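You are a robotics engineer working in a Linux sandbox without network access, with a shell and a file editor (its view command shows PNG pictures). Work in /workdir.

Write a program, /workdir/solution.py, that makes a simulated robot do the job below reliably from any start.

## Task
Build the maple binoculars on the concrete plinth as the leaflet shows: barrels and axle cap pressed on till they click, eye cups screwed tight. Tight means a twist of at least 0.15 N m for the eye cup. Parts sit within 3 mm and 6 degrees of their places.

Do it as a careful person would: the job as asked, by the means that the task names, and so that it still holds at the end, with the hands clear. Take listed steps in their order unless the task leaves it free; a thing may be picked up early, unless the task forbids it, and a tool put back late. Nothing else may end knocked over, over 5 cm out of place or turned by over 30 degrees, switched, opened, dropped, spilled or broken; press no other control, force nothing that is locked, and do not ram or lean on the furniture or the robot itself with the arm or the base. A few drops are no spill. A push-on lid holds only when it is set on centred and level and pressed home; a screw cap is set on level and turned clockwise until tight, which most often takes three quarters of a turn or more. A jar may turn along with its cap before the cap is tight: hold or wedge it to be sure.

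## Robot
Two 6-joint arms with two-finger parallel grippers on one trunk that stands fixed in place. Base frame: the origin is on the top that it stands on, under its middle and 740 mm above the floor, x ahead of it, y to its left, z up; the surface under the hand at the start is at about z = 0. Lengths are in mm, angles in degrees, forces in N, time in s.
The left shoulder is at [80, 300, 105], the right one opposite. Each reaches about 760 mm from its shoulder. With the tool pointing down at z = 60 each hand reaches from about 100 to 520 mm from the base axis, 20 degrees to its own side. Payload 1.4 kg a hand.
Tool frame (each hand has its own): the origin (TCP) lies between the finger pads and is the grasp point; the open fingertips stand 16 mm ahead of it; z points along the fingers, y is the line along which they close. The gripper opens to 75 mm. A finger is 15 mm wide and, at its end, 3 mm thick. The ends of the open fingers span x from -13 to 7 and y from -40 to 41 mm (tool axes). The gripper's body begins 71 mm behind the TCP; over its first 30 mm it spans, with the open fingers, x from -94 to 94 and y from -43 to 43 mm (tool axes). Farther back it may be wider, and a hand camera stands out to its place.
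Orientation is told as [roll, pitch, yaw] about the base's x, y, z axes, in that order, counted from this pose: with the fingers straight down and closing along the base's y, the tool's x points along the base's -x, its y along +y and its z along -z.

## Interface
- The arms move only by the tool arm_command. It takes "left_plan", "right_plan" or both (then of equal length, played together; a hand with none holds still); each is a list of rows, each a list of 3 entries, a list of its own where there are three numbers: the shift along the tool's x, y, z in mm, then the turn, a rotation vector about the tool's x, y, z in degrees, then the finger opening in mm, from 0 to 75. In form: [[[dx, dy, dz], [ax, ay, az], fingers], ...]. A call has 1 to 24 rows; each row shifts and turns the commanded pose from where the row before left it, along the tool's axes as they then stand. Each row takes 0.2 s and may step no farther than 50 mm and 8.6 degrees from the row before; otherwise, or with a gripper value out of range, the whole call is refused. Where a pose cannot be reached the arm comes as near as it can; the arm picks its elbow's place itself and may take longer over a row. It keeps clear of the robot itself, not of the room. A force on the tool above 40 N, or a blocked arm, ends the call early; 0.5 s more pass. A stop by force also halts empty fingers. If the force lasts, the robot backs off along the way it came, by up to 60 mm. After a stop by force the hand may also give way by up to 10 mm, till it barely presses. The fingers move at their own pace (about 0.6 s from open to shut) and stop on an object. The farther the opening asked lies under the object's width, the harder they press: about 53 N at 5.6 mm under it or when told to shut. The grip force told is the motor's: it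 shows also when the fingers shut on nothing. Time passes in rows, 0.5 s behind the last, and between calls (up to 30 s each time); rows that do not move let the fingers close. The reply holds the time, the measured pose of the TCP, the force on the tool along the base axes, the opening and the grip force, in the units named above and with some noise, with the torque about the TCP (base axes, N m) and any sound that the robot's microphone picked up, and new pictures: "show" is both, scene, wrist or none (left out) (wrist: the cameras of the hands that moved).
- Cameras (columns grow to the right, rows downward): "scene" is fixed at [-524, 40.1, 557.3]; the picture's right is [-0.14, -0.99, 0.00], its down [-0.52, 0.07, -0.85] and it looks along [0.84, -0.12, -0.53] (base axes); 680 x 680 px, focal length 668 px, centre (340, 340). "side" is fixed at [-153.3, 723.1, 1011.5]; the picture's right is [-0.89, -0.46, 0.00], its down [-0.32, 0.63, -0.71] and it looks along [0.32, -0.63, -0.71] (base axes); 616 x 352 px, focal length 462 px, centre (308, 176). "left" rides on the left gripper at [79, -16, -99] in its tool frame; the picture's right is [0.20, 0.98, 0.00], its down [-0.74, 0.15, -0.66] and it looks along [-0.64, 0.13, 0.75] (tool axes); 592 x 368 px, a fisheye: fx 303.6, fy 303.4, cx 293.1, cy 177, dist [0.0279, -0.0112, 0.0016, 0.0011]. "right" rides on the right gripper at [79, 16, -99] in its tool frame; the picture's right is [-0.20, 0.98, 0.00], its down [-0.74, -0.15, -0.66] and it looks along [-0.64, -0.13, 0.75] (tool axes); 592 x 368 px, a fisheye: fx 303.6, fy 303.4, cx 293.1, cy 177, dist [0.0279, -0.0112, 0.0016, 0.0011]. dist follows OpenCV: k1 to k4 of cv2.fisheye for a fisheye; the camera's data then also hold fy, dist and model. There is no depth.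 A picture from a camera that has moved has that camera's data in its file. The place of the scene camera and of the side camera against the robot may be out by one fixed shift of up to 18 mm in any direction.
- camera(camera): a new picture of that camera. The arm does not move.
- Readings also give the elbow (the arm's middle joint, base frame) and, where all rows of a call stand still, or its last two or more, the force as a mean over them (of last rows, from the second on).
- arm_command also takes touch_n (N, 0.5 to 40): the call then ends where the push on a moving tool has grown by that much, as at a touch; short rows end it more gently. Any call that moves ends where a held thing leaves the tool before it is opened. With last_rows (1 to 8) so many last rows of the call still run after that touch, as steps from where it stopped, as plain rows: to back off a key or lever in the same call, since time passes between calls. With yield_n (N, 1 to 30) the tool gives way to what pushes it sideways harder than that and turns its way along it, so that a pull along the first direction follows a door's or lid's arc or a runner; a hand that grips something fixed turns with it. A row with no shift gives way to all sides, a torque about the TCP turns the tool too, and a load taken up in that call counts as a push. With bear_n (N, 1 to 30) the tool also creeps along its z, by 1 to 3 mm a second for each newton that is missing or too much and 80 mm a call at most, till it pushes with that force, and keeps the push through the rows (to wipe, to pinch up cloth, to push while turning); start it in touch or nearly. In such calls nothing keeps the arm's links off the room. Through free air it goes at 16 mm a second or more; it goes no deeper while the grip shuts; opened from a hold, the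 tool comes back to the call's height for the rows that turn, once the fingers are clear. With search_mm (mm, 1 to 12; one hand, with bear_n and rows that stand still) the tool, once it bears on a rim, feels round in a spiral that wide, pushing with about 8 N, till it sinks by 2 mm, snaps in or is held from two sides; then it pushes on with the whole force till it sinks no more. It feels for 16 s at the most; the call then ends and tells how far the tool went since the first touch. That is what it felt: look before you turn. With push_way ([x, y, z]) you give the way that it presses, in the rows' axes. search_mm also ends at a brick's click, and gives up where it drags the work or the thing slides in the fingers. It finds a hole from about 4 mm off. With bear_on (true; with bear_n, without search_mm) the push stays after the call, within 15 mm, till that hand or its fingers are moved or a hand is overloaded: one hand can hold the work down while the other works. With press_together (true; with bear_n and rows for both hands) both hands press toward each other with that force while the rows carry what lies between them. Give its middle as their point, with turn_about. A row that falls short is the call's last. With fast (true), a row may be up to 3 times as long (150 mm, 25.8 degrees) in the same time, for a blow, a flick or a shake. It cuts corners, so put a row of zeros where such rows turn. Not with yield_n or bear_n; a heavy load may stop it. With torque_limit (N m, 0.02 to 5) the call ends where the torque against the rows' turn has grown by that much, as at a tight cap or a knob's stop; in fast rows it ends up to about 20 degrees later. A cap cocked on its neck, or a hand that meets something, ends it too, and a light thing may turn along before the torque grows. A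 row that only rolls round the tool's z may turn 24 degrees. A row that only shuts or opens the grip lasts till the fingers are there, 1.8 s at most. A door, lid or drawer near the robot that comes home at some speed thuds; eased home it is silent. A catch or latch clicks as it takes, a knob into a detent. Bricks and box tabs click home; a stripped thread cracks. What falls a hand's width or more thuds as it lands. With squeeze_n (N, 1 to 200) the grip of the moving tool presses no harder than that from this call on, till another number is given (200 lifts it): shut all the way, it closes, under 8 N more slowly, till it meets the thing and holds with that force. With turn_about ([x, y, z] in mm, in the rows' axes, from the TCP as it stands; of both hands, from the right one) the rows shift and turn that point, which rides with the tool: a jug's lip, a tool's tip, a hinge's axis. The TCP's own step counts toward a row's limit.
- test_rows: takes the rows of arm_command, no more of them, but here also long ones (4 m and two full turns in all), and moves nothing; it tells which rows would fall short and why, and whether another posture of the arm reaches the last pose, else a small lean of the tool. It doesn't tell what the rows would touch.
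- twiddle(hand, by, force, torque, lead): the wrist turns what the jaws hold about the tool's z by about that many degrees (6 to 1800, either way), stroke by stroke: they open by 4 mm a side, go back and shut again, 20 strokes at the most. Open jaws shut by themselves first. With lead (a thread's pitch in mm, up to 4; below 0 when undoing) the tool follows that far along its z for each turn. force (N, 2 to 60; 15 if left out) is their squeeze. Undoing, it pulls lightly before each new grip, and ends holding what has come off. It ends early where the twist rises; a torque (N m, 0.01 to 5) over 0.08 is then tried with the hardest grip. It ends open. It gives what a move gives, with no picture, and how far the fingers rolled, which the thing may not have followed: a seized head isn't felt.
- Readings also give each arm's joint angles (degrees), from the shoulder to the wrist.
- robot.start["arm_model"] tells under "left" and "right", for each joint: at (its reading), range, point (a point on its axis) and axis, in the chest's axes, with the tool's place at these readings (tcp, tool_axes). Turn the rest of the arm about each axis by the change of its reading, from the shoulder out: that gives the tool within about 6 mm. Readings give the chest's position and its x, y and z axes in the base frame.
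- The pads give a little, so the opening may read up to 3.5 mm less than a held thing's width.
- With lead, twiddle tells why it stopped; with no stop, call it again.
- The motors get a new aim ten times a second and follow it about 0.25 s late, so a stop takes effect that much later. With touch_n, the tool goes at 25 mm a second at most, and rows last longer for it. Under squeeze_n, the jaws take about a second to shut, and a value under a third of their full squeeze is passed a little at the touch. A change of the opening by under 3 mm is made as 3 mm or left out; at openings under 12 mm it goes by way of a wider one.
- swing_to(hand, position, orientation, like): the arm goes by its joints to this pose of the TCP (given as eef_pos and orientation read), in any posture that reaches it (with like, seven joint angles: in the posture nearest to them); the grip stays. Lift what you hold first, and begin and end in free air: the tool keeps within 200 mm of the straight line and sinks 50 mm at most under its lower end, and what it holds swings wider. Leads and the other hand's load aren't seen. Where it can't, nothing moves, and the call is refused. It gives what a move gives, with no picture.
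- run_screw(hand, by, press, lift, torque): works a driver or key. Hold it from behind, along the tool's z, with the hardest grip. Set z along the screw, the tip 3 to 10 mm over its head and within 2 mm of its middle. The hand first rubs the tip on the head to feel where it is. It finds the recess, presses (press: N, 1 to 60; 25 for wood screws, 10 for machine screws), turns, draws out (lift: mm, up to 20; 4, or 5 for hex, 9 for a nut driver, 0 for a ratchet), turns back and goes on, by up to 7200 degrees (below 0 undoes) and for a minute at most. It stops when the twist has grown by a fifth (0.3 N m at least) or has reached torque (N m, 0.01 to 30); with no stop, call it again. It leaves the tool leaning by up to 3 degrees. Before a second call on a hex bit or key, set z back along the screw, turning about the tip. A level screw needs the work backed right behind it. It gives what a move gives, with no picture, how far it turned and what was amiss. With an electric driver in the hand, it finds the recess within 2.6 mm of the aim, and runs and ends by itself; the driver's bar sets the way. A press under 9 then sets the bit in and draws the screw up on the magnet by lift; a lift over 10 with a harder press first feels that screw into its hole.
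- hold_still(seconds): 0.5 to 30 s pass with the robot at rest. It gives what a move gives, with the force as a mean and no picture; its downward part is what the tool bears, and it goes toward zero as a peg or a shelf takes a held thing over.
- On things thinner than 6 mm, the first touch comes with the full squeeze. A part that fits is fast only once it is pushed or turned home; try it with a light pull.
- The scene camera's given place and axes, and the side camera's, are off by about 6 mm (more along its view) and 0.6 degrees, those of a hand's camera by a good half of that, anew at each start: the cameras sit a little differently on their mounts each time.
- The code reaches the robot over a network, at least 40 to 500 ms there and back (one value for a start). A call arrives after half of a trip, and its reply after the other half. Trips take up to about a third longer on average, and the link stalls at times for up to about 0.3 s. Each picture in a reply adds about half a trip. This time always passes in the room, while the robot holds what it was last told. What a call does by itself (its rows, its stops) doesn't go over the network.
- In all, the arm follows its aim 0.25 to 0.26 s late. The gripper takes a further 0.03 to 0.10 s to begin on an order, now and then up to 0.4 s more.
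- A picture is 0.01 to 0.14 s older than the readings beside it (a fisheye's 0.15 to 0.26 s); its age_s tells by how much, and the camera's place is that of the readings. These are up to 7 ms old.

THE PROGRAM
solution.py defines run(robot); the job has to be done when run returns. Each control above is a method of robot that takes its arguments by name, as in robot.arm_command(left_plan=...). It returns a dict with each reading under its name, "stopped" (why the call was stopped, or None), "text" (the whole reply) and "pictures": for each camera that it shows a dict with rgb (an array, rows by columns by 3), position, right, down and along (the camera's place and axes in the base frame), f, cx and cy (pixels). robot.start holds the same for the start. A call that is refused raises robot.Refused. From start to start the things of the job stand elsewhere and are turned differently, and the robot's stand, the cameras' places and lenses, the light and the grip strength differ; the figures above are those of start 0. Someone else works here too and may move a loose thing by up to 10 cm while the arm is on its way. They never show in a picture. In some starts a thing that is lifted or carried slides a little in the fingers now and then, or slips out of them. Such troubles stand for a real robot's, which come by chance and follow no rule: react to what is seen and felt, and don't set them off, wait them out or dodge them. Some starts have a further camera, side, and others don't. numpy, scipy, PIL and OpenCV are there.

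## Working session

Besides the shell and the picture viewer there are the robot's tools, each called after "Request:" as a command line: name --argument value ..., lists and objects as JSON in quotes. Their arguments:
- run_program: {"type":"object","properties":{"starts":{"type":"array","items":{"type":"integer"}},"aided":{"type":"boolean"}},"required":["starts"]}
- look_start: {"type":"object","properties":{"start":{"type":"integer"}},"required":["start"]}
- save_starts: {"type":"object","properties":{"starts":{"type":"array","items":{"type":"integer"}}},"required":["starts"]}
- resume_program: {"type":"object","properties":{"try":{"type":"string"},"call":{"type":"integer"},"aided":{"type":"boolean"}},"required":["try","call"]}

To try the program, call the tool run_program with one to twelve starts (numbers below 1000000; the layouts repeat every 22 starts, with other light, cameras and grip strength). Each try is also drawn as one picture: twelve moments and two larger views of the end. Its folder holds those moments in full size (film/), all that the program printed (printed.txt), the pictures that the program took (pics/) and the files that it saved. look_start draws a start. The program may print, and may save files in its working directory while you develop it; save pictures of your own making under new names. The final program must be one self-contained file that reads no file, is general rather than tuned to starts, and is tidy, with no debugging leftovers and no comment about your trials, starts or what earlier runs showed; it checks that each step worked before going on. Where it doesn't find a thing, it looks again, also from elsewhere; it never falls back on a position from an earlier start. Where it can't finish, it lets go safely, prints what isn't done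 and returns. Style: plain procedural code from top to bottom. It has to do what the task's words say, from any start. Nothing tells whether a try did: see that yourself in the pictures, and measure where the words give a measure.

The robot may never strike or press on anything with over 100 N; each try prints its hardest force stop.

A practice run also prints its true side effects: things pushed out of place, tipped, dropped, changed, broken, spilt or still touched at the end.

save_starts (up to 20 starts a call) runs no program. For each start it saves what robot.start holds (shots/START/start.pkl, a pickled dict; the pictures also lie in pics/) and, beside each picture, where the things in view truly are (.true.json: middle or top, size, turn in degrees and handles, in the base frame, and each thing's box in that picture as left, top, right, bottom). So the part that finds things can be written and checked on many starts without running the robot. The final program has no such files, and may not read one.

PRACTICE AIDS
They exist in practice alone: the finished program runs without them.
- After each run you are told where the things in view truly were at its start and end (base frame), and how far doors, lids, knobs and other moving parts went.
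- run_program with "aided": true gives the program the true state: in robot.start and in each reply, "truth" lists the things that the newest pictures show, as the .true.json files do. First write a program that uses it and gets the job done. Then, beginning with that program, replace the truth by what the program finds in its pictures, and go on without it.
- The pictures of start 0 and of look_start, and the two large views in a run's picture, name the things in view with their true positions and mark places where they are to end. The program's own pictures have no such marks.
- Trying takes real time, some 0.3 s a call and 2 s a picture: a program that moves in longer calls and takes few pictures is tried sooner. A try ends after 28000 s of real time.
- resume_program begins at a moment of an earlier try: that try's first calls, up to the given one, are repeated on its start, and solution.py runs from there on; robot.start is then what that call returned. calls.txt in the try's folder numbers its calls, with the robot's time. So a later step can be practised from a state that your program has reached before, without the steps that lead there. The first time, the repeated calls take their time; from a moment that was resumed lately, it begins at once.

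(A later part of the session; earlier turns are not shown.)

```bash
cd /workdir; cat src/8_build*
```

```text
# ---------------------------------------------------------------- the leaflet

def leaflet_steps(plinth):
    """The steps in their order. Sides count from the plinth's label: -1 is left, 1 is right.

    A part goes over or into its guides (a step, and x and z of the guide's top) till it lies on its bed.
    """
    steps = []

    def step(name, guides, bed, level, side=0):
        steps.append(Record(name=name, guides=guides, bed=bed, level=level, side=side, part=None, done=False,
                            number=len(steps)))
        return steps[-1]

    base, sides = Record(part=plinth), (-1, 1)
    hoods = {side: step("lens hood", [(base, side * BARREL_X, 32)], base, 22) for side in sides}
    for side in sides:
        step("lens", [(hoods[side], 0, 33)], hoods[side], 25.7)
    pegs = {side: (step("barrel", [(hoods[side], 0, 33)], hoods[side], 25.7), 0, 75) for side in sides}
    bridge = step("bridge", [pegs[-1], pegs[1]], pegs[-1][0], 52)
    pins = {side: (step("prism housing", [pegs[side]], bridge, 10, side), 20, 78) for side in sides}
    yoke = step("yoke", [pins[-1], pins[1]], pins[-1][0], 32)
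    focus = step("focus ring", [(bridge, 0, 74)], yoke, 11)
    dioptre = step("dioptre ring", [pins[1]], yoke, 11)
    step("axle cap", [(bridge, 0, 74)], focus, 13)
    left = step("long eyepiece", [pins[-1]], yoke, 11)
    right = step("short eyepiece", [pins[1]], dioptre, 12)
    step("eye cup", [pins[-1]], left, 26)
    step("eye cup", [pins[1]], right, 14)
    return steps


def standing(step):
    return step.part.pose if step.part else seat(step)[0]


def seat(step):
    """Where a step's part belongs, as the parts under it now stand, and how far above that it meets its guides."""
    tops = np.array([apply(standing(guide), np.array([x, 0, z])) for guide, x, z in step.guides])
    bed = standing(step.bed)
    facing = heading(tops[1] - tops[0]) if len(tops) > 1 else heading(bed[:, 0]) + 180 * (step.side > 0)
    level = (bed @ [*apply(inv(bed), tops.mean(0))[:2], step.level, 1])[2]
    return shift(*tops.mean(0)[:2], level) @ turn(2, facing), tops[:, 2].max() - level


def spins(form, spacing=360):
    """The turns about its own axis that leave a part looking alike."""
    return turn(2, np.arange(0, 360, form.period or spacing))


DROP = {"lens": 3}  # let go this far above the seat, as the fingers cannot follow
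PRESSED, SCREWED = ("barrel", "axle cap"), ("eye cup",)
HOVER = 3
SWAY = [0.3, 0.3, 0.02, 0.05, 0.05, 0.1]  # how a guide may move from one picture to the next
PLAY = 0.65  # between a part and its guide


def grip_for(step, part, pose):
    """The best way to take a part from this pose straight to its seat, once the steps before are done; or None."""
    if lies(pose):
        return None
    before = [other for other in job.steps[:step.number] if not other.part]
    gone = [other for other in job.parts if not other.built and other.name in {s.name for s in before} - {step.name}]
    job.planned = [fixture(SHAPES[other.name], seat(other)[0]) for other in before]
    place, depth = seat(step)
    goals = shift(z=DROP.get(part.name, 0)) @ place @ spins(part.form, 20)
    grip = best_grip(part, holds(part, pose, gone), goals, depth + 2, gone)
    job.planned = []
    return grip


# ---------------------------------------------------------------- moving a part to where it can be taken

def spots(part, arms):
    """Free places on the table for a part, the handiest for these arms first."""
    room = free_room(part) - part.form.size * 0.75
    radii = [norm(CELLS - arm.base[:3, 3], axis=1) for arm in job.arms.values()]
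    mover = np.min([norm(CELLS - arm.base[:3, 3], axis=1) for arm in arms], 0)
    plinth = named("plinth")[0]
    builder = radii[np.argmin([norm(plinth.pose[:3, 3] - arm.base[:3, 3]) for arm in job.arms.values()])]
    cost = 150 / np.clip(room, 1, 60) + ((mover - 340) / 150) ** 2 + ((builder - 320) / 150) ** 2
    cost += 3 * np.exp(-distance_to(plinth.form.layers, apply(inv(plinth.pose), CELLS)) / 60)
    cost[(room < 15) | (CELLS[:, 0] < 20)] = np.inf
    while np.isfinite(cost.min()):
        spot = CELLS[cost.argmin()]
        cost[norm(CELLS - spot, axis=1) < 35] = np.inf
        yield spot


def set_downs(part, spot, leaning):
    """The poses in which a part may be let go to stand on a spot. One that was lying may be left leaning."""
    if leaning:
        return np.array([touch_down(part, shift(*spot) @ turn(2, yaw) @ turn(1, lean))
                         for yaw in ALL_ROUND[::2] for lean in (0, 14, 28)])
    return shift(*spot) @ turn(2, job.random.uniform(0, 360, 1) if part.form.period else ALL_ROUND)


def move_nearer(step, part):
    """Moves a part, standing it up if it lies, to a place from where it can be taken to its seat."""
    def standing_on(spot):
        grip = best_grip(part, ways, set_downs(part, spot, lies(part.pose)), 10)
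        return grip, grip and grip_for(step, part, grip.goal if part.form.period else shift(*spot))

    def lying_on(spot):
        grip = best_grip(part, ways, lying_pose(part.form, *spot[:2], job.random.uniform(0, 360))[None], 10)
        return grip, grip and best_grip(part, holds(part, grip.goal), set_downs(part, spot, True), 10)

    ways = holds(part, part.pose)
    if not ways:
        raise Trouble(f"the {part.name} is out of reach")
    for attempt in (standing_on, lying_on) if lies(part.pose) else (standing_on,):
        options = []
        for spot in itertools.islice(spots(part, [way.arm for way in ways]), 24):
            grip, onward = attempt(spot)
            if onward:
                grip.cost += onward.cost
                options.append(grip)
            if len(options) == 4:
                break
        if options:
            grip = cheapest(options)
            pick(grip)
            return put_down(grip.arm)
    raise Trouble(f"there is no way to bring the {part.name} nearer")


def set_aside(arm):
    """Puts the held part back on the table."""
    part = held_by(arm)
    way = Record(arm=arm, tools=inv(in_hand(part))[None], cost=np.zeros(1), width=part.width)
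    for spot in itertools.islice(spots(part, [arm]), 24):
        poses = [lying_pose(part.form, *spot[:2], yaw) @ spin for yaw in ALL_ROUND[::2] for spin in spins(part.form, 30)]
        grip = best_grip(part, [way], shift(*spot) @ turn(2, ALL_ROUND), 10)
        grip = grip or part.form.lying and best_grip(part, [way], np.array(poses), 10)
        if grip:
            part.planned = grip.goal @ grip.tool
            return put_down(arm)
    raise Trouble(f"there is no place to put the {part.name} down")


# ---------------------------------------------------------------- putting a part on

def best_spin(arm, step):
    """How to turn the held part about its axis so that the hand has the most room at the seat."""
    part = held_by(arm)
    (place, depth), options = seat(step), spins(part.form, 10)
    tools = shift(z=DROP.get(part.name, 0)) @ place @ options @ inv(in_hand(part))
    cost = hand_cost(arm, tools, part.width + 10, depth + 2)
    planned = np.array([norm(rotvec(tool @ inv(part.planned))) for tool in tools])
    return options[np.argmin(np.minimum(cost, 50) + planned / 30)]


def off_seat(part, step):
    """How a part stands against its seat: x, y and z in the seat's axes, and its turn about the vertical."""
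    pose = inv(seat(step)[0]) @ world_pose(part)
    return np.r_[pose[:3, 3], wrap(heading(pose[:, 0]), part.form.period) if part.form.period else 0]


def by_seat(step, spin, offset):
    """The pose that stands against the seat by such an offset."""
    return seat(step)[0] @ shift(*offset[:3]) @ turn(2, offset[3]) @ spin


def bring_over(arm, step):
    """Carries the held part to just above its guides. Gives its turn about its axis."""
    part, spin = held_by(arm), best_spin(arm, step)

    def over(height):
        return by_seat(step, spin, [0, 0, seat(step)[1] + height, 0])

    travel(arm, way_to(arm, over(HOVER))[0])
    check_hold(arm)
    free_move(arm, way_to(arm, over(HOVER)))
    check_hold(arm)
    free_move(arm, straight(arm, over(HOVER + 1)))
    settle(arm, in_hand(part), over(HOVER + 1), weighing(np.eye(4), [1.5, 1.5, 2, 0.7, 0.7, 1 if part.form.period else 6]))
    return spin


def shoulder_sweep(arm, point):
    """How the shoulder shifts and turns the hand at this point for each mm that it raises it."""
    sweep = jacobian(chain(true_base(arm), posture(arm)), point)[:, 1]
    return sweep / sweep[2]


def dip(arm, distance):
    """Lowers the held part by the shoulder alone, which stirs no other joint."""
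    start = posture(arm)
    rate = jacobian(chain(true_base(arm), start), world_pose(held_by(arm))[:3, 3])[2, 1]
    drive(arm, np.linspace(start, start - np.eye(6)[1] * distance / rate, 4)[1:])


def line_up(arm, step, spin, offset):
    """Holds the part so that a dip takes it through this offset. Gives the offset that it will truly pass."""
    part = held_by(arm)
    tolerances = [0.25, 0.25, 2, 3, 3, {0: 8, 180: 0.3, 360: 0.8}[part.form.period]]
    for attempt in range(8):
        for guide, _, _ in step.guides:
            add_doubt(guide.part, SWAY)
        check_hold(arm)
        entry = by_seat(step, spin, offset)
        sweep = shoulder_sweep(arm, entry[:3, 3])
        weights = weighing(np.eye(4), tolerances) @ (np.eye(6) - np.outer(sweep * [1, 1, 0, 1, 1, 1], np.eye(6)[2]))
        goal = nudge(entry, sweep * HOVER)
        if norm(weights @ gap(world_pose(part), goal)) < 1.2 + 0.1 * attempt:
            break
        settle(arm, in_hand(part), goal, weights * 0.8, 2)
    now = off_seat(part, step)
    return now - (now[2] - offset[2]) * np.r_[sweep[:3] @ seat(step)[0][:3, :3], 0]


def engage(arm, step, spin):
    """Tries the held part on its guides till it goes in. Gives the offset at which it did.

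    A picture leaves the part's place in doubt, most of all along the line of sight. That doubt is kept as a cloud
    of possible errors, which each blocked try thins out by where and how high it was blocked.
    """
    part = held_by(arm)
    place, depth = seat(step)
    sight_line = unit(place[:3, 3] + depth * UP - (tool_pose(arm) @ mount(arm))[:3, 3]) @ place[:3, :3]
    errors = job.random.normal(size=(2000, 4)) * [0.35, 0.35, 0.3, 0.3]
    errors += np.outer(job.random.normal(size=2000), np.r_[sight_line, 0])
    errors[::4] *= 2.5
    belief = np.ones(len(errors))
    span = part.form.layers[0].x1 * (len(step.guides) > 1)

    def fits(offsets):
        miss = offsets[..., None, :] + errors
        return 1 / (1 + (np.hypot(miss[..., 0], np.abs(miss[..., 1]) + span * DEG * np.abs(miss[..., 3])) / PLAY) ** 6)

    for _ in range(16):
        options = -errors[job.random.choice(len(errors), 150, p=belief / belief.sum())] * [1, 1, 1, span > 0]
        offset = line_up(arm, step, spin, options[np.argmax(fits(options) @ belief)] + [0, 0, depth, 0])
        for _ in range(3):
            before = off_seat(part, step)[2] - depth
            dip(arm, max(before, 0) + 5)
            height = off_seat(part, step)[2] - depth
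            if height < -3 or before - height < 1 or height > 0:
                break
        if press_home(arm) if step.name in PRESSED else height < -3:
            return offset
        belief *= (1.02 - fits(offset)) * (0.03 + np.exp(-0.5 * ((height + errors[:, 2]) / 0.8) ** 2))
        dip(arm, min(height, 0) - HOVER - 1.5)
    raise Trouble(f"the {part.name} does not go on")


def slide_home(arm, step, spin, offset):
    """Lowers the part down its guides, and jiggles it where it catches."""
    part, goal = held_by(arm), DROP.get(step.name, 0)
    for attempt in range(10):
        jiggle = job.random.normal(size=4) * [1, 1, 0, 2] * (attempt > 1)
        depth = max(goal - 2, off_seat(part, step)[2] - (40 if attempt == 0 else 8))
        drive(arm, straight(arm, by_seat(step, spin, np.r_[offset[:2], depth, offset[3]] + jiggle), 3))
        if off_seat(part, step)[2] < goal + 1.2:
            return
    raise Trouble(f"the {part.name} sticks on its way down")


def strain_for(arm, joints, force):
    """How far the commands have to lead the joints for the hand to bear down with this force."""
    poses = chain(true_base(arm), joints)
    return -force * jacobian(poses, (poses[6] @ lead_point(arm))[:3, 3])[2] / DEG / 1000 / STIFFNESS


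def relax(arm):
    command(arm, [rest_aim(arm, posture(arm))] * 2)


def press_home(arm):
    """Presses the held part straight down, harder and harder. Tells whether it has clicked."""
    joints = posture(arm)
    rest = rest_aim(arm, joints) + friction(arm, joints) * (JOINTS == 1)
    for low, high in ((0, 10), (10, 17), (17, 23), (23, 29), (29, 35)):
        reply = command(arm, [rest + strain_for(arm, joints, force) for force in np.linspace(low, high, 5)[1:]])
        if reply.get("heard") or arm.aim is None:
            break
    relax(arm)
    return any(sound in str(reply.get("heard")) for sound in ("snap", "click"))


def put_on(arm, step):
    part = held_by(arm)
    spin = bring_over(arm, step)
    offset = engage(arm, step, spin)
    if step.name not in PRESSED + SCREWED:
        slide_home(arm, step, spin, offset)
    let_go(arm, by_seat(step, np.eye(4), [0, 0, 0, 0]), [0.7, 0.7, 1, 0.7, 0.7, 1.5])
    part.built, step.part = True, part
    leave(arm)
    look(arm)


# ---------------------------------------------------------------- screwing

STROKE_STEP = 5  # degrees for a row
TIGHT = 0.24  # N m; well above what is asked, as friction blurs the measure


def turning_poses(part, yaws, tilt):
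    """Tool poses round an upright part's axis."""
    return shift(*part.pose[:3, 3]) @ site_tools(SITES[part.name][0], np.asarray(yaws), tilt)


def best_stroke(part):
    """The arm, tilt and yaws, in clockwise order, of the longest easy turn about a part's axis."""
    yaws, options = np.arange(540, -180, -STROKE_STEP), []
    for arm, tilt in itertools.product(job.arms.values(), range(10, 40, 5)):
        cost = hand_cost(arm, turning_poses(part, yaws[:len(yaws) // 2], tilt), SITES[part.name][0].width + 12, ignore=[part])
        for count in (7, 11, 15, 19):
            worst = np.lib.stride_tricks.sliding_window_view(np.tile(cost, 2), count).max(1)
            first = worst.argmin()
            options.append(Record(arm=arm, tilt=tilt, yaws=yaws[first:first + count],
                                  cost=worst[first] + 100 / count + tilt / 5 + (arm is not job.working)))
    if not np.isfinite(cheapest(options).cost):
        raise Trouble(f"there is no room to turn the {part.name}")
    return cheapest(options)


def twist(arm, way):
    """The clockwise torque on what the hand holds, from how far the joints trail beyond their friction."""
    joints = posture(arm)
    poses = chain(true_base(arm), joints)
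    by_wrench = jacobian(poses, (poses[6] @ PINCH)[:3, 3]).T * np.repeat([1 / DEG / 1000, 1], 3) / STIFFNESS[:, None]
    beyond = arm.strain - arm.lag.mean(0) - way * friction(arm, joints)
    prior = np.diag(np.square([1.5, 1.5, 4, 0.05, 0.05, 1]))
    return -(prior @ by_wrench.T @ np.linalg.solve(by_wrench @ prior @ by_wrench.T + 0.3 ** 2 * np.eye(6), beyond))[5]


def turn_through(arm, path):
    """Turns the gripped part, bearing down lightly. Gives the torques felt on the way."""
    aims, _ = leading(arm, path)
    aims = [aim + strain_for(arm, joints, 4) for aim, joints in zip(aims, path)]
    felt = []
    for rows in np.array_split(np.arange(len(path)), 3):
        command(arm, [aims[row] for row in rows])
        if arm.aim is None:
            raise Trouble(f"the {arm.name} arm was stopped as it turned")
        felt.append(twist(arm, np.sign(path[rows[-1]] - path[rows[-1] - 1])))
    relax(arm)
    return felt


def screw_tight(part):
    """Turns a part clockwise, stroke by stroke. The grip is light, so the fingers slip rather than strip the thread."""
    stroke = best_stroke(part)
    arm, width = stroke.arm, SITES[part.name][0].width

    def postures():
        return solve(true_base(arm), turning_poses(part, stroke.yaws, stroke.tilt))

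    def start():
        return turning_poses(part, stroke.yaws[0], stroke.tilt) @ PINCH

    take_over(arm)
    arm.opening = width + 12
    travel(arm, way_to(arm, start(), [part])[0])
    look(arm)
    free_move(arm, way_to(arm, start(), [part]))
    look(arm)
    free_move(arm, straight(arm, start()))
    for count in range(30):
        add_doubt(part, [0.3, 0.3, 0.5, 0.1, 0.1, 0])
        look(arm)
        settle(arm, PINCH, start(), weighing(turn(2, stroke.yaws[0]), [1, 0.7, 1.2, 1.5, 1.5, 4]))
        set_fingers(arm, 0, squeeze=10 + 2 * max(count - 12, 0))
        if not width - 6 < arm.width < width + 2:
            set_fingers(arm, width + 12)
            raise Trouble(f"the grip on the {part.name} has failed")
        felt = turn_through(arm, postures()[1:])
        set_fingers(arm, width + 12)
        if np.mean(felt) > TIGHT:
            return leave(arm)
        free_move(arm, postures()[::-1])
    raise Trouble(f"the {part.name} does not get tight")
```

```bash
cd /workdir; cat src/3_see*
```

```text
# ---------------------------------------------------------------- pictures

# Log red/green and log blue/green, counted from those of the table top.
COLOURS = {"table": (0, 0), "grey": (0.16, 0.12), "concrete": (0.2, -0.04), "maple": (0.31, -0.13),
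           "walnut": (0.52, -0.21), "red": (1.1, 0.02), "blue": (-0.45, 0.6), "brass": (0.42, -0.8),
           "floor": (-0.05, 0.22)}
COLOUR_INDEX = {name: i for i, name in enumerate(list(COLOURS) + ["black"])}


def picture_pose(picture):
    left, _, right = np.linalg.svd(np.array([picture["right"], picture["down"], picture["along"]]).T)
    pose = shift(*picture["position"])
    pose[:3, :3] = left @ right
    return pose


def colour_map(rgb, camera):
    """Names each pixel's colour. The table top is the reference, which takes out the camera's cast."""
    light = np.log(cv2.GaussianBlur(rgb.astype(np.float32), (0, 0), 1.0) + 6)
    red, blue, green = light[..., 0] - light[..., 1], light[..., 2] - light[..., 1], light[..., 1]
    table = (red < -0.07) & (red > -0.35) & (blue < 0.03) & (blue > -0.3) & (green > 3.8)
    if table.mean() > 0.1 or camera not in job.table_colour:
        job.table_colour[camera] = [np.median(c[table]) if table.any() else usual
                                    for c, usual in ((red, -0.15), (blue, -0.09), (green, 4.6))]
    red, blue, green = (c - own for c, own in zip((red, blue, green), job.table_colour[camera]))
    names = np.argmin([(red - a) ** 2 + (blue - b) ** 2 for a, b in COLOURS.values()], 0).astype(np.uint8)
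    names[(names <= COLOUR_INDEX["concrete"]) & (names > 0) & (green < -0.35)] = COLOUR_INDEX["black"]
    names[(names == 0) & (green < -1.1)] = COLOUR_INDEX["black"]
    return names


def new_view(picture, camera):
    rgb = np.asarray(picture["rgb"])
    view = Record(focal=np.array([picture["f"], picture.get("fy", picture["f"])]),
                  centre=np.array([picture["cx"], picture["cy"]]), dist=picture.get("dist"),
                  limit=np.array(rgb.shape[1::-1]) - 1, pose=picture_pose(picture), arm=job.arms.get(camera),
                  tone=cv2.GaussianBlur(rgb.astype(np.float32) + 6, (0, 0), 0.5),
                  colours=colour_map(rgb, camera), light=job.table_colour[camera][2],
                  hand=np.zeros(rgb.shape[:2], np.uint8), seen={})
    if view.arm:
        view.read = solve(view.arm.base, view.pose @ inv(view.arm.mount)) - GIVE * view.arm.strain
        view.width = view.arm.width
        for side, piece in HAND_PIECES:
            corners = apply(inv(mount(view.arm)) @ shift(y=side * view.width / 2), piece.corners)
            between = np.linspace(corners[:, None], corners[None], 7).reshape(-1, 3)
            paint(view.hand, project(view, between[between[:, 2] > 1]))
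        view.hand = cv2.dilate(view.hand, np.ones((7, 7)))
    return view


def fisheye_gain(view, angle):
    return 1 + np.polyval(list(view.dist)[::-1] + [0], angle ** 2)


def project(view, points):
    """The pixels of points that are given in the camera's axes."""
    if view.dist is None:
        scale = 1 / np.maximum(points[..., 2], 1)
    else:
        off = np.hypot(points[..., 0], points[..., 1]) + 1e-9
        angle = np.arctan2(off, points[..., 2])
        scale = angle * fisheye_gain(view, np.minimum(angle, 1.5)) / off
    return points[..., :2] * scale[..., None] * view.focal + view.centre


def on_level(view, pixels, z):
    """Where the pixels' rays meet the height z; far away for rays that do not go down."""
    flat = (np.asarray(pixels, float) - view.centre) / view.focal
    off = norm(flat, axis=-1, keepdims=True)
    angle = np.arctan(off)
    if view.dist is not None:
        for _ in range(5):
            angle = off / fisheye_gain(view, angle)
    ray = np.concatenate([unit(flat) * np.sin(angle), np.cos(angle)], -1) @ view.pose[:3, :3].T
    return view.pose[:3, 3] + ray * np.abs(view.pose[2, 3] - z) / np.maximum(-ray[..., 2:], 0.01)


def within(view, pixels, border=0):
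    return ((pixels >= border) & (pixels <= view.limit - border)).all(-1)


def sample(image, pixels):
    x, y = (np.clip(pixels[..., i] + 0.5, 0, image.shape[1 - i] - 1).astype(int) for i in (0, 1))
    return image[y, x]


def paint(mask, pixels):
    cv2.fillConvexPoly(mask, cv2.convexHull(np.round(pixels * 8).astype(np.int32)), 1, shift=3)


def silhouette(view, hulls, pose):
    """The mask of a shape at this pose in the camera's axes."""
    mask = np.zeros_like(view.hand)
    for hull in hulls:
        paint(mask, project(view, apply(pose, hull)))
    return mask


# ---------------------------------------------------------------- what a picture should show

def place_camera(view):
    """Updates the view's pose, and how that pose depends on the arm's errors."""
    arm = view.arm
    poses = chain(true_base(arm), view.read + joint_error(arm, view.read))
    view.pose = poses[6] @ mount(arm)
    joints = jacobian(poses, view.pose[:3, 3])
    view.by_error = np.hstack([lever(view.pose[:3, 3] - true_base(arm)[:3, 3]), joints, joints * loads(view.read),
                               joints, block_diag(poses[6, :3, :3], poses[6, :3, :3])])


def world_pose(part):
    """A held part's pose is kept in the axes of that hand's camera."""
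    return tool_pose(part.holder) @ mount(part.holder) @ part.pose if part.holder else part.pose


def seen_pose(view, part):
    return part.pose if part.holder and part.holder is view.arm else inv(view.pose) @ world_pose(part)


def seen_by_state(view, part):
    """How the part's pose in the camera's axes depends on the filter's state."""
    matrix = np.zeros((6, len(job.doubt)))
    if part.holder:
        matrix[:, part.slot] = np.eye(6)
    else:
        axes = block_diag(view.pose[:3, :3].T, view.pose[:3, :3].T)
        matrix[:, part.slot] = axes
        matrix[:, view.arm.slot] = -axes @ lever(part.pose[:3, 3] - view.pose[:3, 3]) @ view.by_error
    return matrix


def edges(form, eye):
    """A shape's rims and the lines where its sides turn away from the eye: points, sharp corners, and tangents.

    The tangents' length is the points' weight. It is less where two faces meet in view, as there the light decides.
    """
    corners, along, faces, chamfers = form.rims
    to_side, to_flat = ((eye - corners) * faces[:, 0]).sum(1)[:, None], ((eye - corners) * faces[:, 1]).sum(1)[:, None]
    outer = to_side * to_flat < 0
    rim = corners - chamfers * np.where(outer & (np.abs(to_side) > np.abs(to_flat)), faces[:, 0], faces[:, 1])
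    points, tangents = [], [along * np.where(outer, 1, 0.4)]
    for layer in form.layers:
        foot, rise, grow = outline(layer, layer.r0), layer.z1 - layer.z0, layer.r1 - layer.r0
        facing = ((eye[:2] - foot) * AROUND).sum(1) > grow / rise * (eye[2] - layer.z0)
        count = int(rise / 2)
        for i in np.flatnonzero(facing != np.roll(facing, 1)):
            along = np.r_[AROUND[i] * grow, rise] / count
            points.append(np.r_[foot[i], layer.z0] + (np.arange(count)[:, None] + 0.5) * along)
            tangents.append(np.tile(along, (count, 1)))
    return np.vstack([rim] + points), np.vstack([corners] + points), np.vstack(tangents)


def behind_layers(layers, points, eye, margin):
    """Which points the layers, grown by the margin, hide from the eye."""
    way = eye - points
    way[np.abs(way) < 1e-6] = 1e-6
    start = 0.5 / norm(way, axis=1)
    flat = (way[:, :2] ** 2).sum(1)
    hidden = np.zeros(len(points), bool)
    for layer in layers:
        ends = (np.array([[layer.z0 + 0.1], [layer.z1 - 0.1]]) - points[:, 2]) / way[:, 2]
        enter, leave = np.maximum(ends.min(0), start), np.minimum(ends.max(0), 1)
        closest = [((x - points[:, 0]) * way[:, 0] - points[:, 1] * way[:, 1]) / flat for x in {layer.x0, layer.x1}]
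        steps = np.minimum(np.maximum([enter, leave, -points[:, 1] / way[:, 1]] + closest, enter), leave)
        on = points + steps[..., None] * way
        blocked = (enter < leave) & (side_distance(layer, on).min(0) < margin)
        for x, radius in layer.holes:
            blocked &= np.hypot(on[:2, :, 0] - x, on[:2, :, 1]).max(0) > radius - margin
        hidden |= blocked
    return hidden


def behind_hand(arm, width, points):
    """Which points, given in the camera's axes, the hand hides."""
    hidden = np.zeros(len(points), bool)
    for side, piece in HAND_PIECES:
        camera = shift(y=-side * width / 2) @ mount(arm)
        room = 1.0 - piece.faces[:, 3] - piece.faces[:, :3] @ camera[:3, 3]
        rate = points @ camera[:3, :3].T @ piece.faces[:, :3].T + 1e-9
        enter = np.where(rate < 0, room / rate, 0).max(1)
        hidden |= enter < np.where(rate > 0, room / rate, 1).min(1).clip(max=1)
    return hidden


def in_sight(view, part, pose, points):
    """Which points of a part, at this pose in the camera's axes, the picture shows."""
    seen = apply(pose, points)
    keep = within(view, project(view, seen), 4)
    keep[keep] = ~behind_layers(part.form.layers, points[keep], inv(pose)[:3, 3], -0.15)
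    keep[keep] = ~behind_hand(view.arm, view.width, seen[keep])
    middle = apply(pose, part.form.middle)
    for other in job.parts:
        if other is part or not keep.any():
            continue
        other_pose = seen_pose(view, other)
        centre = apply(other_pose, other.form.middle)
        along = np.clip(centre @ middle / (middle @ middle), 0, 1)
        if norm(centre - along * middle) < other.form.size + part.form.size:
            back = inv(other_pose)
            keep[keep] = ~behind_layers(other.form.layers, apply(back, seen[keep]), back[:3, 3], 0.5)
    return keep


def visible_edges(view, part, pose):
    points, corners, tangents = edges(part.form, inv(pose)[:3, 3])
    keep = in_sight(view, part, pose, corners)
    return points[keep], tangents[keep]


# ---------------------------------------------------------------- matching edges

def crossing(view, pose, points, tangents):
    """For edge points: pixel, direction across the edge, length in pixels, and pixels across per step of the pose."""
    seen, along = apply(pose, points), tangents @ pose[:3, :3].T
    normal = unit(np.cross(seen, along))
    pixels, across, ahead = project(view, np.stack([seen, seen + 0.1 * normal, seen + 0.1 * along]))
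    rate = 10 * norm(across - pixels, axis=1)[:, None]
    by_step = rate * np.c_[normal, np.cross(seen - pose[:3, 3], normal) * DEG]
    return pixels, unit(across - pixels), 10 * norm(ahead - pixels, axis=1), by_step


def contrast(tone, pixels, across):
    """How strongly brightness and colour change across the edge at these pixels (points x samples x 2)."""
    along = across[:, None, ::-1] * [1, -1]
    change = 0
    for aside, sign in itertools.product((-0.7, 0.7), (-0.5, 0.5)):
        at = (pixels + aside * along + sign * across[:, None]).astype(np.float32)
        light = cv2.remap(tone, at, None, cv2.INTER_LINEAR, borderMode=cv2.BORDER_REPLICATE)
        change = change + sign * light
    grey = change.mean(-1, keepdims=True)
    return np.sqrt((grey[..., 0] ** 2 + 2 * ((change - grey) ** 2).sum(-1)) / (4 * light.mean((1, 2))[:, None]))


def nearest_edge(view, pixels, across, reach):
    """How far across each point the likeliest edge lies, and how strong it is."""
    offsets = np.arange(-reach - 0.5, reach + 0.51, 0.5)
    strength = contrast(view.tone, pixels[:, None] + across[:, None] * offsets[:, None], across)
    left, here, right = strength[:, :-2], strength[:, 1:-1], strength[:, 2:]
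    peaks = here * (here >= left) * (here > right)
    best = (np.arange(len(pixels)), (peaks * np.exp(-(offsets[1:-1] / reach) ** 2)).argmax(1))
    fine = 0.25 * (left - right)[best] / np.minimum((left - 2 * here + right)[best], -1e-6)
    return offsets[1:-1][best[1]] + np.clip(fine, -0.25, 0.25), peaks[best]


def best_shift(view, pixels, across, doubt, reach):
    """The shift in the picture that lays the edge points best on edges."""
    some = slice(None, None, len(pixels) // 100 + 1)
    shifts = grid(*[np.linspace(-reach, reach, int(min(2 * reach + 1, 51)))] * 2)
    unlikely = ((shifts @ inv(doubt + np.eye(2))) * shifts).sum(1)
    shifts, unlikely = shifts[unlikely < 14], unlikely[unlikely < 14]
    strength = contrast(view.tone, pixels[some, None] + shifts, across[some])
    return shifts[(np.minimum(strength, 0.45).mean(0) * (1 - 0.015 * unlikely)).argmax()]


def match(view, part, pose, doubt, farthest=45):
    """Fits the part's edges to the picture, from a pose in the camera's axes that has this covariance.

    Gives the step from that pose, the picture's evidence as information and pull, and the share of edges found.
    """
    points, tangents = visible_edges(view, part, pose)
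    if len(points) < 12:
        return None
    pixels, across, length, by_step = crossing(view, pose, points, tangents)
    if length.sum() < 30:
        return None
    step, reaches = np.zeros(6), (2.5, 1.5, 1.5)
    loose = np.sqrt(((by_step @ doubt) * by_step).sum(1).max())
    if loose > 1.0:
        middle = apply(pose, points.mean(0))
        moves = (project(view, middle + np.eye(3)) - project(view, middle)).T @ lever(middle - pose[:3, 3])[:3]
        spread_px = moves @ doubt @ moves.T
        found = best_shift(view, pixels, across, spread_px, min(3 * loose, farthest))
        step, reaches = doubt @ moves.T @ inv(spread_px + 0.3 * np.eye(2)) @ found, (4, 3, 2.5, 2, 1.5, 1.5)
    for reach in reaches:
        pixels, across, length, by_step = crossing(view, nudge(pose, step), points, tangents)
        offset, strength = nearest_edge(view, pixels, across, reach)
        weight = np.minimum(length / 3, 1) * np.clip((strength - 0.12) / 0.5, 0, 1) / 0.4 ** 2
        wanted, miss = offset + by_step @ step, offset
        for scale in (reach / 2, reach / 3, reach / 4):
            weighed = by_step.T * weight / (1 + (miss / scale) ** 2)
            information, pull = weighed @ by_step, weighed @ wanted
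            step = np.linalg.solve(np.eye(6) + doubt @ information, doubt @ pull)
            miss = wanted - by_step @ step
    good = (np.abs(miss) < np.maximum(0.7, 0.4 * norm(by_step[:, :3], axis=1))) & (strength > 0.2)
    return Record(step=step, pose=nudge(pose, step), information=information, pull=pull,
                  share=length[good].sum() / length.sum(), length=length[good].sum())


def colour_share(view, part, pose, colour):
    """The share of the part's open surface that shows this colour."""
    mask = cv2.erode(silhouette(view, part.form.body, pose), np.ones((3, 3))) > view.hand
    return np.mean(view.colours[mask] == COLOUR_INDEX[colour]) if mask.sum() > 15 else np.nan


# ---------------------------------------------------------------- the filter

def correct(by_state, information, pull):
    """One Kalman update of the arms' errors and the parts' poses."""
    shared = job.doubt @ by_state.T
    gain = shared @ inv(np.eye(len(pull)) + information @ by_state @ shared)
    change = gain @ pull
    job.doubt -= gain @ information @ shared.T
    job.doubt = (job.doubt + job.doubt.T) / 2
    for arm in job.arms.values():
        arm.error = arm.error + change[arm.slot]
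    for part in job.parts:
        part.pose = nudge(part.pose, change[part.slot])


def set_doubt(slot, spreads):
    job.doubt[slot, :] = job.doubt[:, slot] = 0
    job.doubt[slot, slot] = np.diag(np.square(spreads))


def looseness(part, spreads):
    """The covariance of a part's pose for these spreads along and about the table's axes."""
    axes = world_pose(part)[:3, :3] @ part.pose[:3, :3].T
    spin = part.pose[:3, 2] * (part.form.period == 0)
    factor = block_diag(axes.T, (np.eye(3) - np.outer(spin, spin)) @ axes.T) * spreads
    return factor @ factor.T


def add_doubt(part, spreads):
    job.doubt[part.slot, part.slot] += looseness(part, spreads)


def reset_doubt(part, spreads):
    set_doubt(part.slot, np.zeros(6))
    add_doubt(part, spreads)


def evidence(view, part, fit):
    """A fit's information and pull, allowing for the bias that blur gives to the edges of small things."""
    ray = apply(fit.pose, part.form.middle)
    pixel = norm(ray) / view.focal[0]
    bias = block_diag(np.eye(3) * (0.05 + 0.2 * pixel) ** 2 + np.outer(ray, ray) * (0.15 * pixel / part.form.size) ** 2,
                      np.eye(3) * (0.3 * pixel / part.form.size / DEG) ** 2)
    damping = inv(np.eye(6) + fit.information @ bias)
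    return damping @ fit.information, damping @ fit.pull


def use_fit(view, part, fit):
    correct(seen_by_state(view, part), *evidence(view, part, fit))
    place_camera(view)
    view.seen[part.number] = fit


def try_part(view, part, farthest=45):
    by_state = seen_by_state(view, part)
    return match(view, part, seen_pose(view, part), by_state @ job.doubt @ by_state.T, farthest)


def in_picture(view, part):
    middle = apply(seen_pose(view, part), part.form.middle)
    return norm(middle) < 40 * part.form.size and within(view, project(view, middle), -300 * part.form.size / norm(middle))


SLIP = [0.7, 0.7, 3, 3, 3, 1]  # how a part may slide in the fingers


def follow_held(view, part):
    """Keeps the pose that a held part had when it was gripped, unless the picture plainly shows that it has slid."""
    own = job.doubt[part.slot, part.slot]
    loose = own + looseness(part, SLIP)
    fit = match(view, part, part.pose, loose)
    if not fit or fit.share < 0.45:
        return
    information, pull = evidence(view, part, fit)
    gains = [pull @ doubt @ np.linalg.solve(np.eye(6) + information @ doubt, pull) for doubt in (own, loose)]
    view.seen[part.number] = fit
    if gains[1] - gains[0] > 12:
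        add_doubt(part, SLIP)
        use_fit(view, part, fit)


def try_nearby(view, part, fit):
    """A loose part that fits badly may have been shifted or turned a little. Gives the better fit."""
    by_state = seen_by_state(view, part)
    spreads, kept = [4, 4, 0, 0, 0, 8], part.pose
    doubt = by_state @ job.doubt @ by_state.T + by_state[:, part.slot] @ looseness(part, spreads) @ by_state[:, part.slot].T
    for angle in (0, -18, 18) if part.form.period else (0,):
        pose = nudge(kept, np.r_[0, 0, 0, 0, 0, angle])
        other = match(view, part, inv(view.pose) @ pose, doubt)
        if other and other.share > max(fit.share + 0.15, 0.65):
            part.pose, fit = pose, other
    if part.pose is not kept:
        add_doubt(part, spreads)
    return fit


def absorb(view):
    """Matches the known parts in a hand's picture, the plainest first. Forgets loose ones that are plainly gone."""
    arm = view.arm
    arm.error[JITTER] = 0
    set_doubt(slice(arm.slot.start + JITTER.start, arm.slot.start + JITTER.stop), ERROR_SPREAD[JITTER])
    place_camera(view)
    view.seen = {}
    if held_by(arm):
        follow_held(view, held_by(arm))
    missed = []
    for part in sorted(job.parts, key=lambda part: norm(seen_pose(view, part)[:3, 3]) / part.form.size):
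        if not part.holder and in_picture(view, part):
            fit = try_part(view, part)
            if fit and fit.share < 0.7 and job.surveyed and not part.built:
                fit = try_nearby(view, part, fit)
            if fit and fit.share > 0.5 and not colour_share(view, part, fit.pose, "table") > 0.6:
                use_fit(view, part, fit)
            elif fit and not part.built:
                missed.append(part)
    for part in missed:
        pose = seen_pose(view, part)
        if job.surveyed and norm(pose[:3, 3]) < 20 * part.form.size and colour_share(view, part, pose, "table") > 0.6:
            forget(part)
```

```bash
cd /workdir; cat src/4_find* src/6_survey*
```

```text
# ---------------------------------------------------------------- finding parts

def named(name):
    return [part for part in job.parts if part.name == name]


def lacking():
    return [name for name in SHAPES if len(named(name)) < (2 if name in PAIRED else 1)]


def add_part(name, pose):
    number = min(set(range(MOST_PARTS)) - {part.number for part in job.parts})
    part = Record(name=name, form=SHAPES[name], pose=pose, number=number, holder=None, built=False,
                  slot=slice(2 * ERRORS + 6 * number, 2 * ERRORS + 6 * number + 6))
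    job.parts.append(part)
    level = 0.15 if slant(pose) < 1 else 1.0
    reset_doubt(part, [40, 40, level, level, level, 10])
    return part


def known(part):
    return any(other is part for other in job.parts)


def forget(part):
    job.parts[:] = [other for other in job.parts if other is not part]
    set_doubt(part.slot, np.zeros(6))


def rests(name):
    """The poses in which a part is looked for, each with the period of its turn about the vertical."""
    form = SHAPES[name]
    found = [(np.eye(4), form.period)]
    if form.lying and (name == "barrel" or name in job.dropped):
        found.append((shift(z=form.lying[1]) @ turn(1, form.lying[0]), 360))
    return found


def guesses(view, blob, name, blind):
    """The poses of a kind of part that cover a patch of colour best, each with its overlap."""
    form = SHAPES[name]
    rows, columns = np.nonzero(blob)
    centre, to_camera, found = np.array([columns.mean(), rows.mean()]), inv(view.pose), []
    for rest, period in rests(name):
        middle = apply(rest, np.vstack(form.body)).mean(0)
        aim = on_level(view, centre, middle[2])
        if norm(aim - view.pose[:3, 3]) > 30 * form.size:
            continue
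        for yaw in range(0, max(period, 1), 12):
            pose = shift(*aim[:2]) @ turn(2, yaw) @ shift(*-middle[:2]) @ rest
            mask = silhouette(view, form.body, to_camera @ pose)
            moments = cv2.moments(mask & ~blind, True)
            if not 0.5 < moments["m00"] / len(rows) < 2:
                continue
            pose[:3, 3] += aim - on_level(view, np.array([moments["m10"], moments["m01"]]) / moments["m00"], middle[2])
            mask = silhouette(view, form.body, to_camera @ pose)
            whole, mask = cv2.countNonZero(mask), mask & ~blind
            if cv2.countNonZero(mask) > 0.6 * whole:
                found.append((cv2.countNonZero(mask & blob) / cv2.countNonZero(mask | blob), name, pose))
    return sorted(found, key=lambda guess: -guess[0])[:3]


def band_round(mask):
    return cv2.dilate(mask, np.ones((13, 13))) > cv2.dilate(mask, np.ones((7, 7)))


def table_round(view, mask, blind):
    """The share of bare table in a band round a mask."""
    around = band_round(mask) & (blind == 0)
    return np.mean(view.colours[around] == COLOUR_INDEX["table"]) if around.any() else 0


WARM = ("maple", "walnut", "red")


def warm_colour(view, blob):
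    """Tells the warm colours apart by a whole patch, since glare makes single pixels look alike."""
    table = view.tone[band_round(blob) & (view.colours == COLOUR_INDEX["table"])]
    light = np.log(view.tone[blob > 0] / np.median(table, 0))
    red, green = np.percentile([light[:, 0] - light[:, 1], light[:, 1]], 75, axis=1)
    return "red" if red > 0.78 else "walnut" if red - 0.3 * green > 0.43 else "maple"


def identify(view, blob, colour, blind):
    """Adds the part that a patch of colour shows, if it plainly shows one that is lacking."""
    if all(SHAPES[name].colour != colour for name in lacking()):
        return
    found = [guess for name, form in SHAPES.items() if form.colour == colour
             for guess in guesses(view, blob, name, blind) if guess[0] > 0.6]
    if not any(name in lacking() for _, name, _ in found):
        return
    scored = []
    for overlap, name, pose in found:
        part = add_part(name, pose)
        fit = try_part(view, part, farthest=3)
        forget(part)
        if fit and fit.share > 0.55:
            scored.append((overlap + fit.share, name, view.pose @ fit.pose, pose, fit))
    if not scored:
        return
    score, name, _, pose, fit = max(scored, key=lambda entry: entry[0])
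    rival = max([entry[0] for entry in scored if entry[1] != name], default=0)
    on_table = table_round(view, silhouette(view, SHAPES[name].body, fit.pose), blind) > 0.55
    if name in lacking() and on_table and score > 1.35 and score > rival + 0.12:
        use_fit(view, add_part(name, pose), fit)


def patches(view):
    """The patches of colour that stand alone on the table and may be lacking parts, and where nothing can be told."""
    blind = view.hand.copy()
    for thing in job.parts + job.leaflet:
        if in_picture(view, thing):
            blind |= cv2.dilate(silhouette(view, thing.form.hulls, seen_pose(view, thing)), np.ones((5, 5)))
    found = []
    for colours in sorted({WARM if SHAPES[name].colour in WARM else (SHAPES[name].colour,) for name in lacking()}):
        mask = np.isin(view.colours, [COLOUR_INDEX[colour] for colour in colours]).astype(np.uint8) & ~blind
        mask = cv2.morphologyEx(mask, cv2.MORPH_OPEN, np.ones((3, 3)))
        for contour in cv2.findContours(mask, cv2.RETR_EXTERNAL, cv2.CHAIN_APPROX_SIMPLE)[0]:
            if within(view, contour[:, 0], 1).mean() > 0.8:
                blob = cv2.drawContours(np.zeros_like(blind), [contour], 0, 1, -1)
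                if table_round(view, blob, blind) > 0.4:
                    colour = warm_colour(view, blob) if colours is WARM else colours[0]
                    found.append(Record(area=cv2.countNonZero(blob), colour=colour, blob=blob, pixel=contour.mean(0)[0]))
    return sorted(found, key=lambda patch: -patch.area), blind


def discover(view):
    """Looks in a hand's picture for the parts that are not known yet, the large patches first."""
    found, blind = patches(view)
    for patch in found:
        if patch.area > 60:
            identify(view, patch.blob, patch.colour, blind)


# ---------------------------------------------------------------- the table

CELL = 8
CELL_AXES = np.arange(-300, 1100, CELL), np.arange(-1000, 900, CELL)
CELLS = grid(*CELL_AXES, [0])
MAP_SHAPE = tuple(len(axis) for axis in CELL_AXES)


def cell_colours(view, z=0):
    """The colour that each cell of the table shows at the height z (-1 if it is not in view), and its pixel."""
    pixels = project(view, apply(inv(view.pose), CELLS + z * UP))
    open_to = within(view, pixels, 2) & (sample(view.hand, pixels) == 0)
    return np.where(open_to, sample(view.colours, pixels).astype(int), -1), pixels


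def bare_cells(view):
    colours, pixels = cell_colours(view)
    plain = cv2.erode((view.colours == COLOUR_INDEX["table"]).astype(np.uint8), np.ones((3, 3)))
    return (colours >= 0) & (sample(plain, pixels) > 0) & (norm(CELLS - view.pose[:3, 3], axis=1) < 4 * view.pose[2, 3])


def map_table(views):
    """Outlines the table top. Its sides that face away from the robot count as walls."""
    bare = np.any([bare_cells(view) for view in views], 0).reshape(MAP_SHAPE).astype(np.uint8)
    _, labels, sizes, _ = cv2.connectedComponentsWithStats(cv2.morphologyEx(bare, cv2.MORPH_OPEN, np.ones((4, 4))))
    cells = CELLS[((labels > 0) & (sizes[labels, 4] > 0.1 * sizes[1:, 4].max())).ravel(), :2]
    sides = ConvexHull(cells).equations
    job.inland = -(CELLS[:, :2] @ sides[:, :2].T + sides[:, 2]).max(1)
    job.walls = sides[sides[:, 0] > -0.3] * [1, 1, -1] - [0, 0, 5]


def board_pose(x, y, yaw):
    return shift(x, y) @ turn(2, yaw) @ turn(1, BOARD_LEAN)


def find_leaflet(views):
    """Places the leaflet's board where the pictures show white on it and bare table round its foot."""
    def evidence(z):
        white, bare = np.zeros((2, len(CELLS)), np.float32)
        for view in views:
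            colours, pixels = cell_colours(view, z)
            bright = np.log(sample(view.tone[..., 1], pixels)) > view.light + 0.25
            white += (colours > 0) & (colours <= COLOUR_INDEX["concrete"]) & bright
            bare += colours == COLOUR_INDEX["table"]
        return (np.minimum(white, 3) / 3 - 3 * np.minimum(bare, 2) / 2).reshape(MAP_SHAPE), np.minimum(bare, 1).reshape(MAP_SHAPE)

    across = np.linspace(-0.48, 0.48, 13) * BOARD_WIDTH
    probes = [(evidence(z)[0], grid([z * np.tan(BOARD_LEAN * DEG) + 4], across)) for z in (10, 60, 120, 190, 250)]
    around = np.vstack([grid([-8, -24], across), grid([10, 40], np.array([-1, 1]) * (BOARD_WIDTH / 2 + 12))])
    probes.append((evidence(0)[1], around))
    best = (-np.inf, None)
    for yaw in np.arange(-80, 80, 1.5):
        score = np.zeros(MAP_SHAPE, np.float32)
        for image, points in probes:
            for step in np.round(points @ turn(2, yaw)[:2, :2].T / CELL).astype(int):
                score += np.roll(image, -step, (0, 1))
        score = np.where(job.inland > 0, score.ravel(), -np.inf)
        if score.max() > best[0]:
            best = (score.max(), (*CELLS[score.argmax(), :2], yaw))
    x, y, yaw = best[1]
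    job.leaflet = [fixture(BOARD, board_pose(x, y, yaw)), fixture(STAND, shift(x, y) @ turn(2, yaw))]


def free_room(ignore=None):
    """How far each cell of the table top lies from its edge and from all that stands on it."""
    room, top = job.inland.copy(), job.inland > 0
    for thing in job.parts + job.fixtures + job.leaflet:
        if not thing.holder and thing is not ignore:
            for z in (5, 25):
                room[top] = np.minimum(room[top], distance_to(thing.form.layers, apply(inv(thing.pose), CELLS[top] + z * UP)))
    return room


def label_sign(views):
    """How plainly the pictures show the red label on the plinth's -y side (above 0) or on its +y side."""
    plinth, total = named("plinth")[0], 0
    for view, side in itertools.product(views, (-1, 1)):
        place_camera(view)
        pose, redness = seen_pose(view, plinth), []
        for along in (np.arange(-18, 19, 4), np.r_[-70:-39:6, 40:71:6]):
            points = grid(along, [side * 45.4], (13, 16, 19))
            pixels = project(view, apply(pose, points[in_sight(view, plinth, pose, points)]))
            if len(pixels) > 12:
                tone = sample(view.tone, pixels)
                redness.append(np.percentile(np.log(tone[:, 0] / tone[:, 1]), 60))
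        eye = inv(pose)[:3, 3]
        if len(redness) == 2 and side * unit(eye)[1] > 0.3:
            total -= side * np.clip((redness[0] - redness[1] - 0.1) / 0.1, -1, 2) * min(1, 300 / norm(eye))
    return total


# ---------------------------------------------------------------- looking round

def outlook(arm, azimuth, radius, z, tilt, aside=0, roll=0):
    """Postures with the hand at a place round the arm's base. Angles count towards the robot's middle."""
    inward = -np.sign(arm.base[1, 3])
    hand = turn(1, -np.asarray(tilt)) @ DOWN @ turn(0, inward * np.asarray(aside)) @ turn(2, inward * np.asarray(roll))
    hand[..., 0, 3], hand[..., 2, 3] = radius, z
    return solve(np.eye(4), turn(2, inward * np.asarray(azimuth)) @ hand)


def park(arm):
    """Draws the arm back over its own base."""
    rests = outlook(arm, np.array([0, -20, -40, 20]), 150, 165, 5)
    arm.rest = rests[np.argmax(np.minimum(clearance(arm, rests, 75), 25))]
    if np.abs(arm.rest - posture(arm)).max() > 3:
        travel(arm, arm.rest)


def draw_back(arm):
    """The first move, when nothing is known of the room: straight back towards the base."""
    arm.rest = np.r_[posture(arm)[0], outlook(arm, 0, 150, 165, 5)[1:]]
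    free_move(arm, between(posture(arm), arm.rest))


def look_round(arm):
    """Pictures from close to the arm's base, turned every way so that its errors show."""
    views = []
    for place in ((25, 175, 160, 5, 0, 0), (40, 190, 190, 20, 10, 15), (60, 165, 150, 0, 0, -15),
                  (80, 200, 200, 25, -10, 10), (50, 215, 230, 35, 15, 40), (30, 160, 150, 0, -20, -35),
                  (5, 140, 135, -10, 0, 0), (-10, 210, 220, 30, 0, -25), (-40, 170, 170, 10, 15, 20)):
        goal = outlook(arm, *place)
        if slack(arm, goal) > 2 and clearance(arm, goal[None], 75)[0] > ROOM and lowest(arm, goal[None])[0] > TALLEST_PART + 10:
            travel(arm, goal)
            views.append(look(arm))
    park(arm)
    return views


def survey():
    """Learns each arm's errors on its own map of the parts, then makes one map from all the pictures."""
    views = []
    for arm in job.arms.values():
        draw_back(arm)
    for arm in job.arms.values():
        views += look_round(arm)
        for part in list(job.parts):
            forget(part)
    job.doubt *= 2
    for view in views + views:
        absorb(view)
        discover(view)
    fixed = [new_view(picture, name) for name, picture in job.robot.start["pictures"].items() if name not in job.arms]
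    map_table(views + fixed)
    find_leaflet(views)
    job.surveyed = True
    search(views + fixed)
    face_label(views)


def face_label(views):
    """Turns the plinth's axes so that the label is on its -y side, with more pictures if need be."""
    plinth = named("plinth")[0]
    for x, y in ((0, 90), (0, -90), (60, 60), (-60, -60), (60, -60), (-60, 60)):
        if abs(label_sign(views)) > 1.5:
            break
        views = views + look_over(np.exp(-norm(CELLS - apply(plinth.pose, np.array([x, y, 0])), axis=1) / 15))
    if abs(label_sign(views)) < 0.5:
        raise Trouble("the plinth's label is not to be seen")
    plinth.pose = plinth.pose @ turn(2, 0 if label_sign(views) > 0 else 180)


def best_outlooks(weights):
    """Arms and free postures from which a picture shows most of the weighted cells well, the best first."""
    chosen = job.random.choice(len(CELLS), 200, p=weights / weights.sum())
    found = []
    for arm in job.arms.values():
        places = grid(np.arange(-75, 110, 15), np.arange(130, 660, 55), (125, 170, 230), (-15, 5, 25, 45), (0,), (-45, 0, 45))
        goals = outlook(arm, *places.T)
        goals = goals[slack(arm, goals) > 4]
        tools = tool_pose(arm, goals)
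        gain = well_seen(arm.view, apply(inv(tools @ mount(arm)), CELLS[chosen])).sum(1)
        gain *= tools[:, 1, 3] * np.sign(arm.base[1, 3]) > -60
        gain /= 1 + np.abs((goals - posture(arm)) / STRIDE).max(1) / 60 + 0.5 * (arm is not job.working)
        order = np.argsort(-gain)[:400]
        order = order[(clearance(arm, goals[order], 75) > 25) & (lowest(arm, goals[order]) > TALLEST_PART + 15)][:4]
        found += [(gain[i], arm, goals[i]) for i in order]
    return [entry[1:] for entry in sorted(found, key=lambda entry: -entry[0])]


def look_over(weights):
    """Takes a picture of the weighted cells. Gives a list of that view, or an empty one if no arm gets there."""
    for arm, goal in best_outlooks(weights):
        try:
            take_over(arm)
            arm.opening = 75.0
            travel(arm, goal)
        except Trouble:
            continue
        return [look(arm)]
    return []


def well_seen(view, seen):
    """How good a picture gives of points in the camera's axes, from 0 to 1."""
    pixels = project(view, seen)
    open_to = within(view, pixels, 25) & (sample(cv2.dilate(view.hand, np.ones((31, 31))), pixels) == 0)
    return open_to * np.clip((400 - norm(seen, axis=-1)) / 150, 0, 1)


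def hints(view):
    """How strongly each cell is suggested by a patch of about the size and colour of a lacking part."""
    strength = np.zeros(len(CELLS))
    for patch in patches(view)[0]:
        spot = on_level(view, patch.pixel, 8)
        size = np.sqrt(patch.area / np.pi) * norm(spot - view.pose[:3, 3]) / view.focal[0]
        if any(SHAPES[name].colour == patch.colour and 0.35 < size / SHAPES[name].size < 1.3 for name in lacking()):
            strength += np.exp(-(norm(CELLS - spot, axis=1) / 25) ** 2)
    return strength


def search(views, near=None, tries=25):
    """Looks where the pictures hint at a part or have not shown bare table, till no part is lacking."""
    interest = np.ones(len(CELLS)) if near is None else 0.01 + np.exp(-(norm(CELLS[:, :2] - near[:2], axis=1) / 120) ** 2)
    interest *= np.min([norm(CELLS - arm.base[:3, 3], axis=1) for arm in job.arms.values()], 0) < 760
    hinted = [(view, hints(view)) for view in views if lacking()]
    for view in views:
        interest *= np.where(bare_cells(view), 0.05 if view.arm else 0.3, 1)
    for _ in range(tries):
        if not lacking():
            return
        weights = (interest + 30 * sum(strength for _, strength in hinted)) * (free_room() > 15)
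        known = lacking()
        for view in look_over(weights):
            left = np.where(bare_cells(view), 0.03, 1 - 0.7 * well_seen(view, apply(inv(view.pose), CELLS)))
            interest *= left
            hinted = [(old, strength * left * (lacking() == known or hints(old) > 0.01)) for old, strength in hinted]
            hinted.append((view, 0.3 * left * hints(view)))
    if lacking():
        raise Trouble("not found: " + ", ".join(lacking()))


def take_over(arm):
    """Gets the other arm out of the way of this one."""
    if job.working is not arm:
        park(other_arm(arm))
    job.working = arm
```

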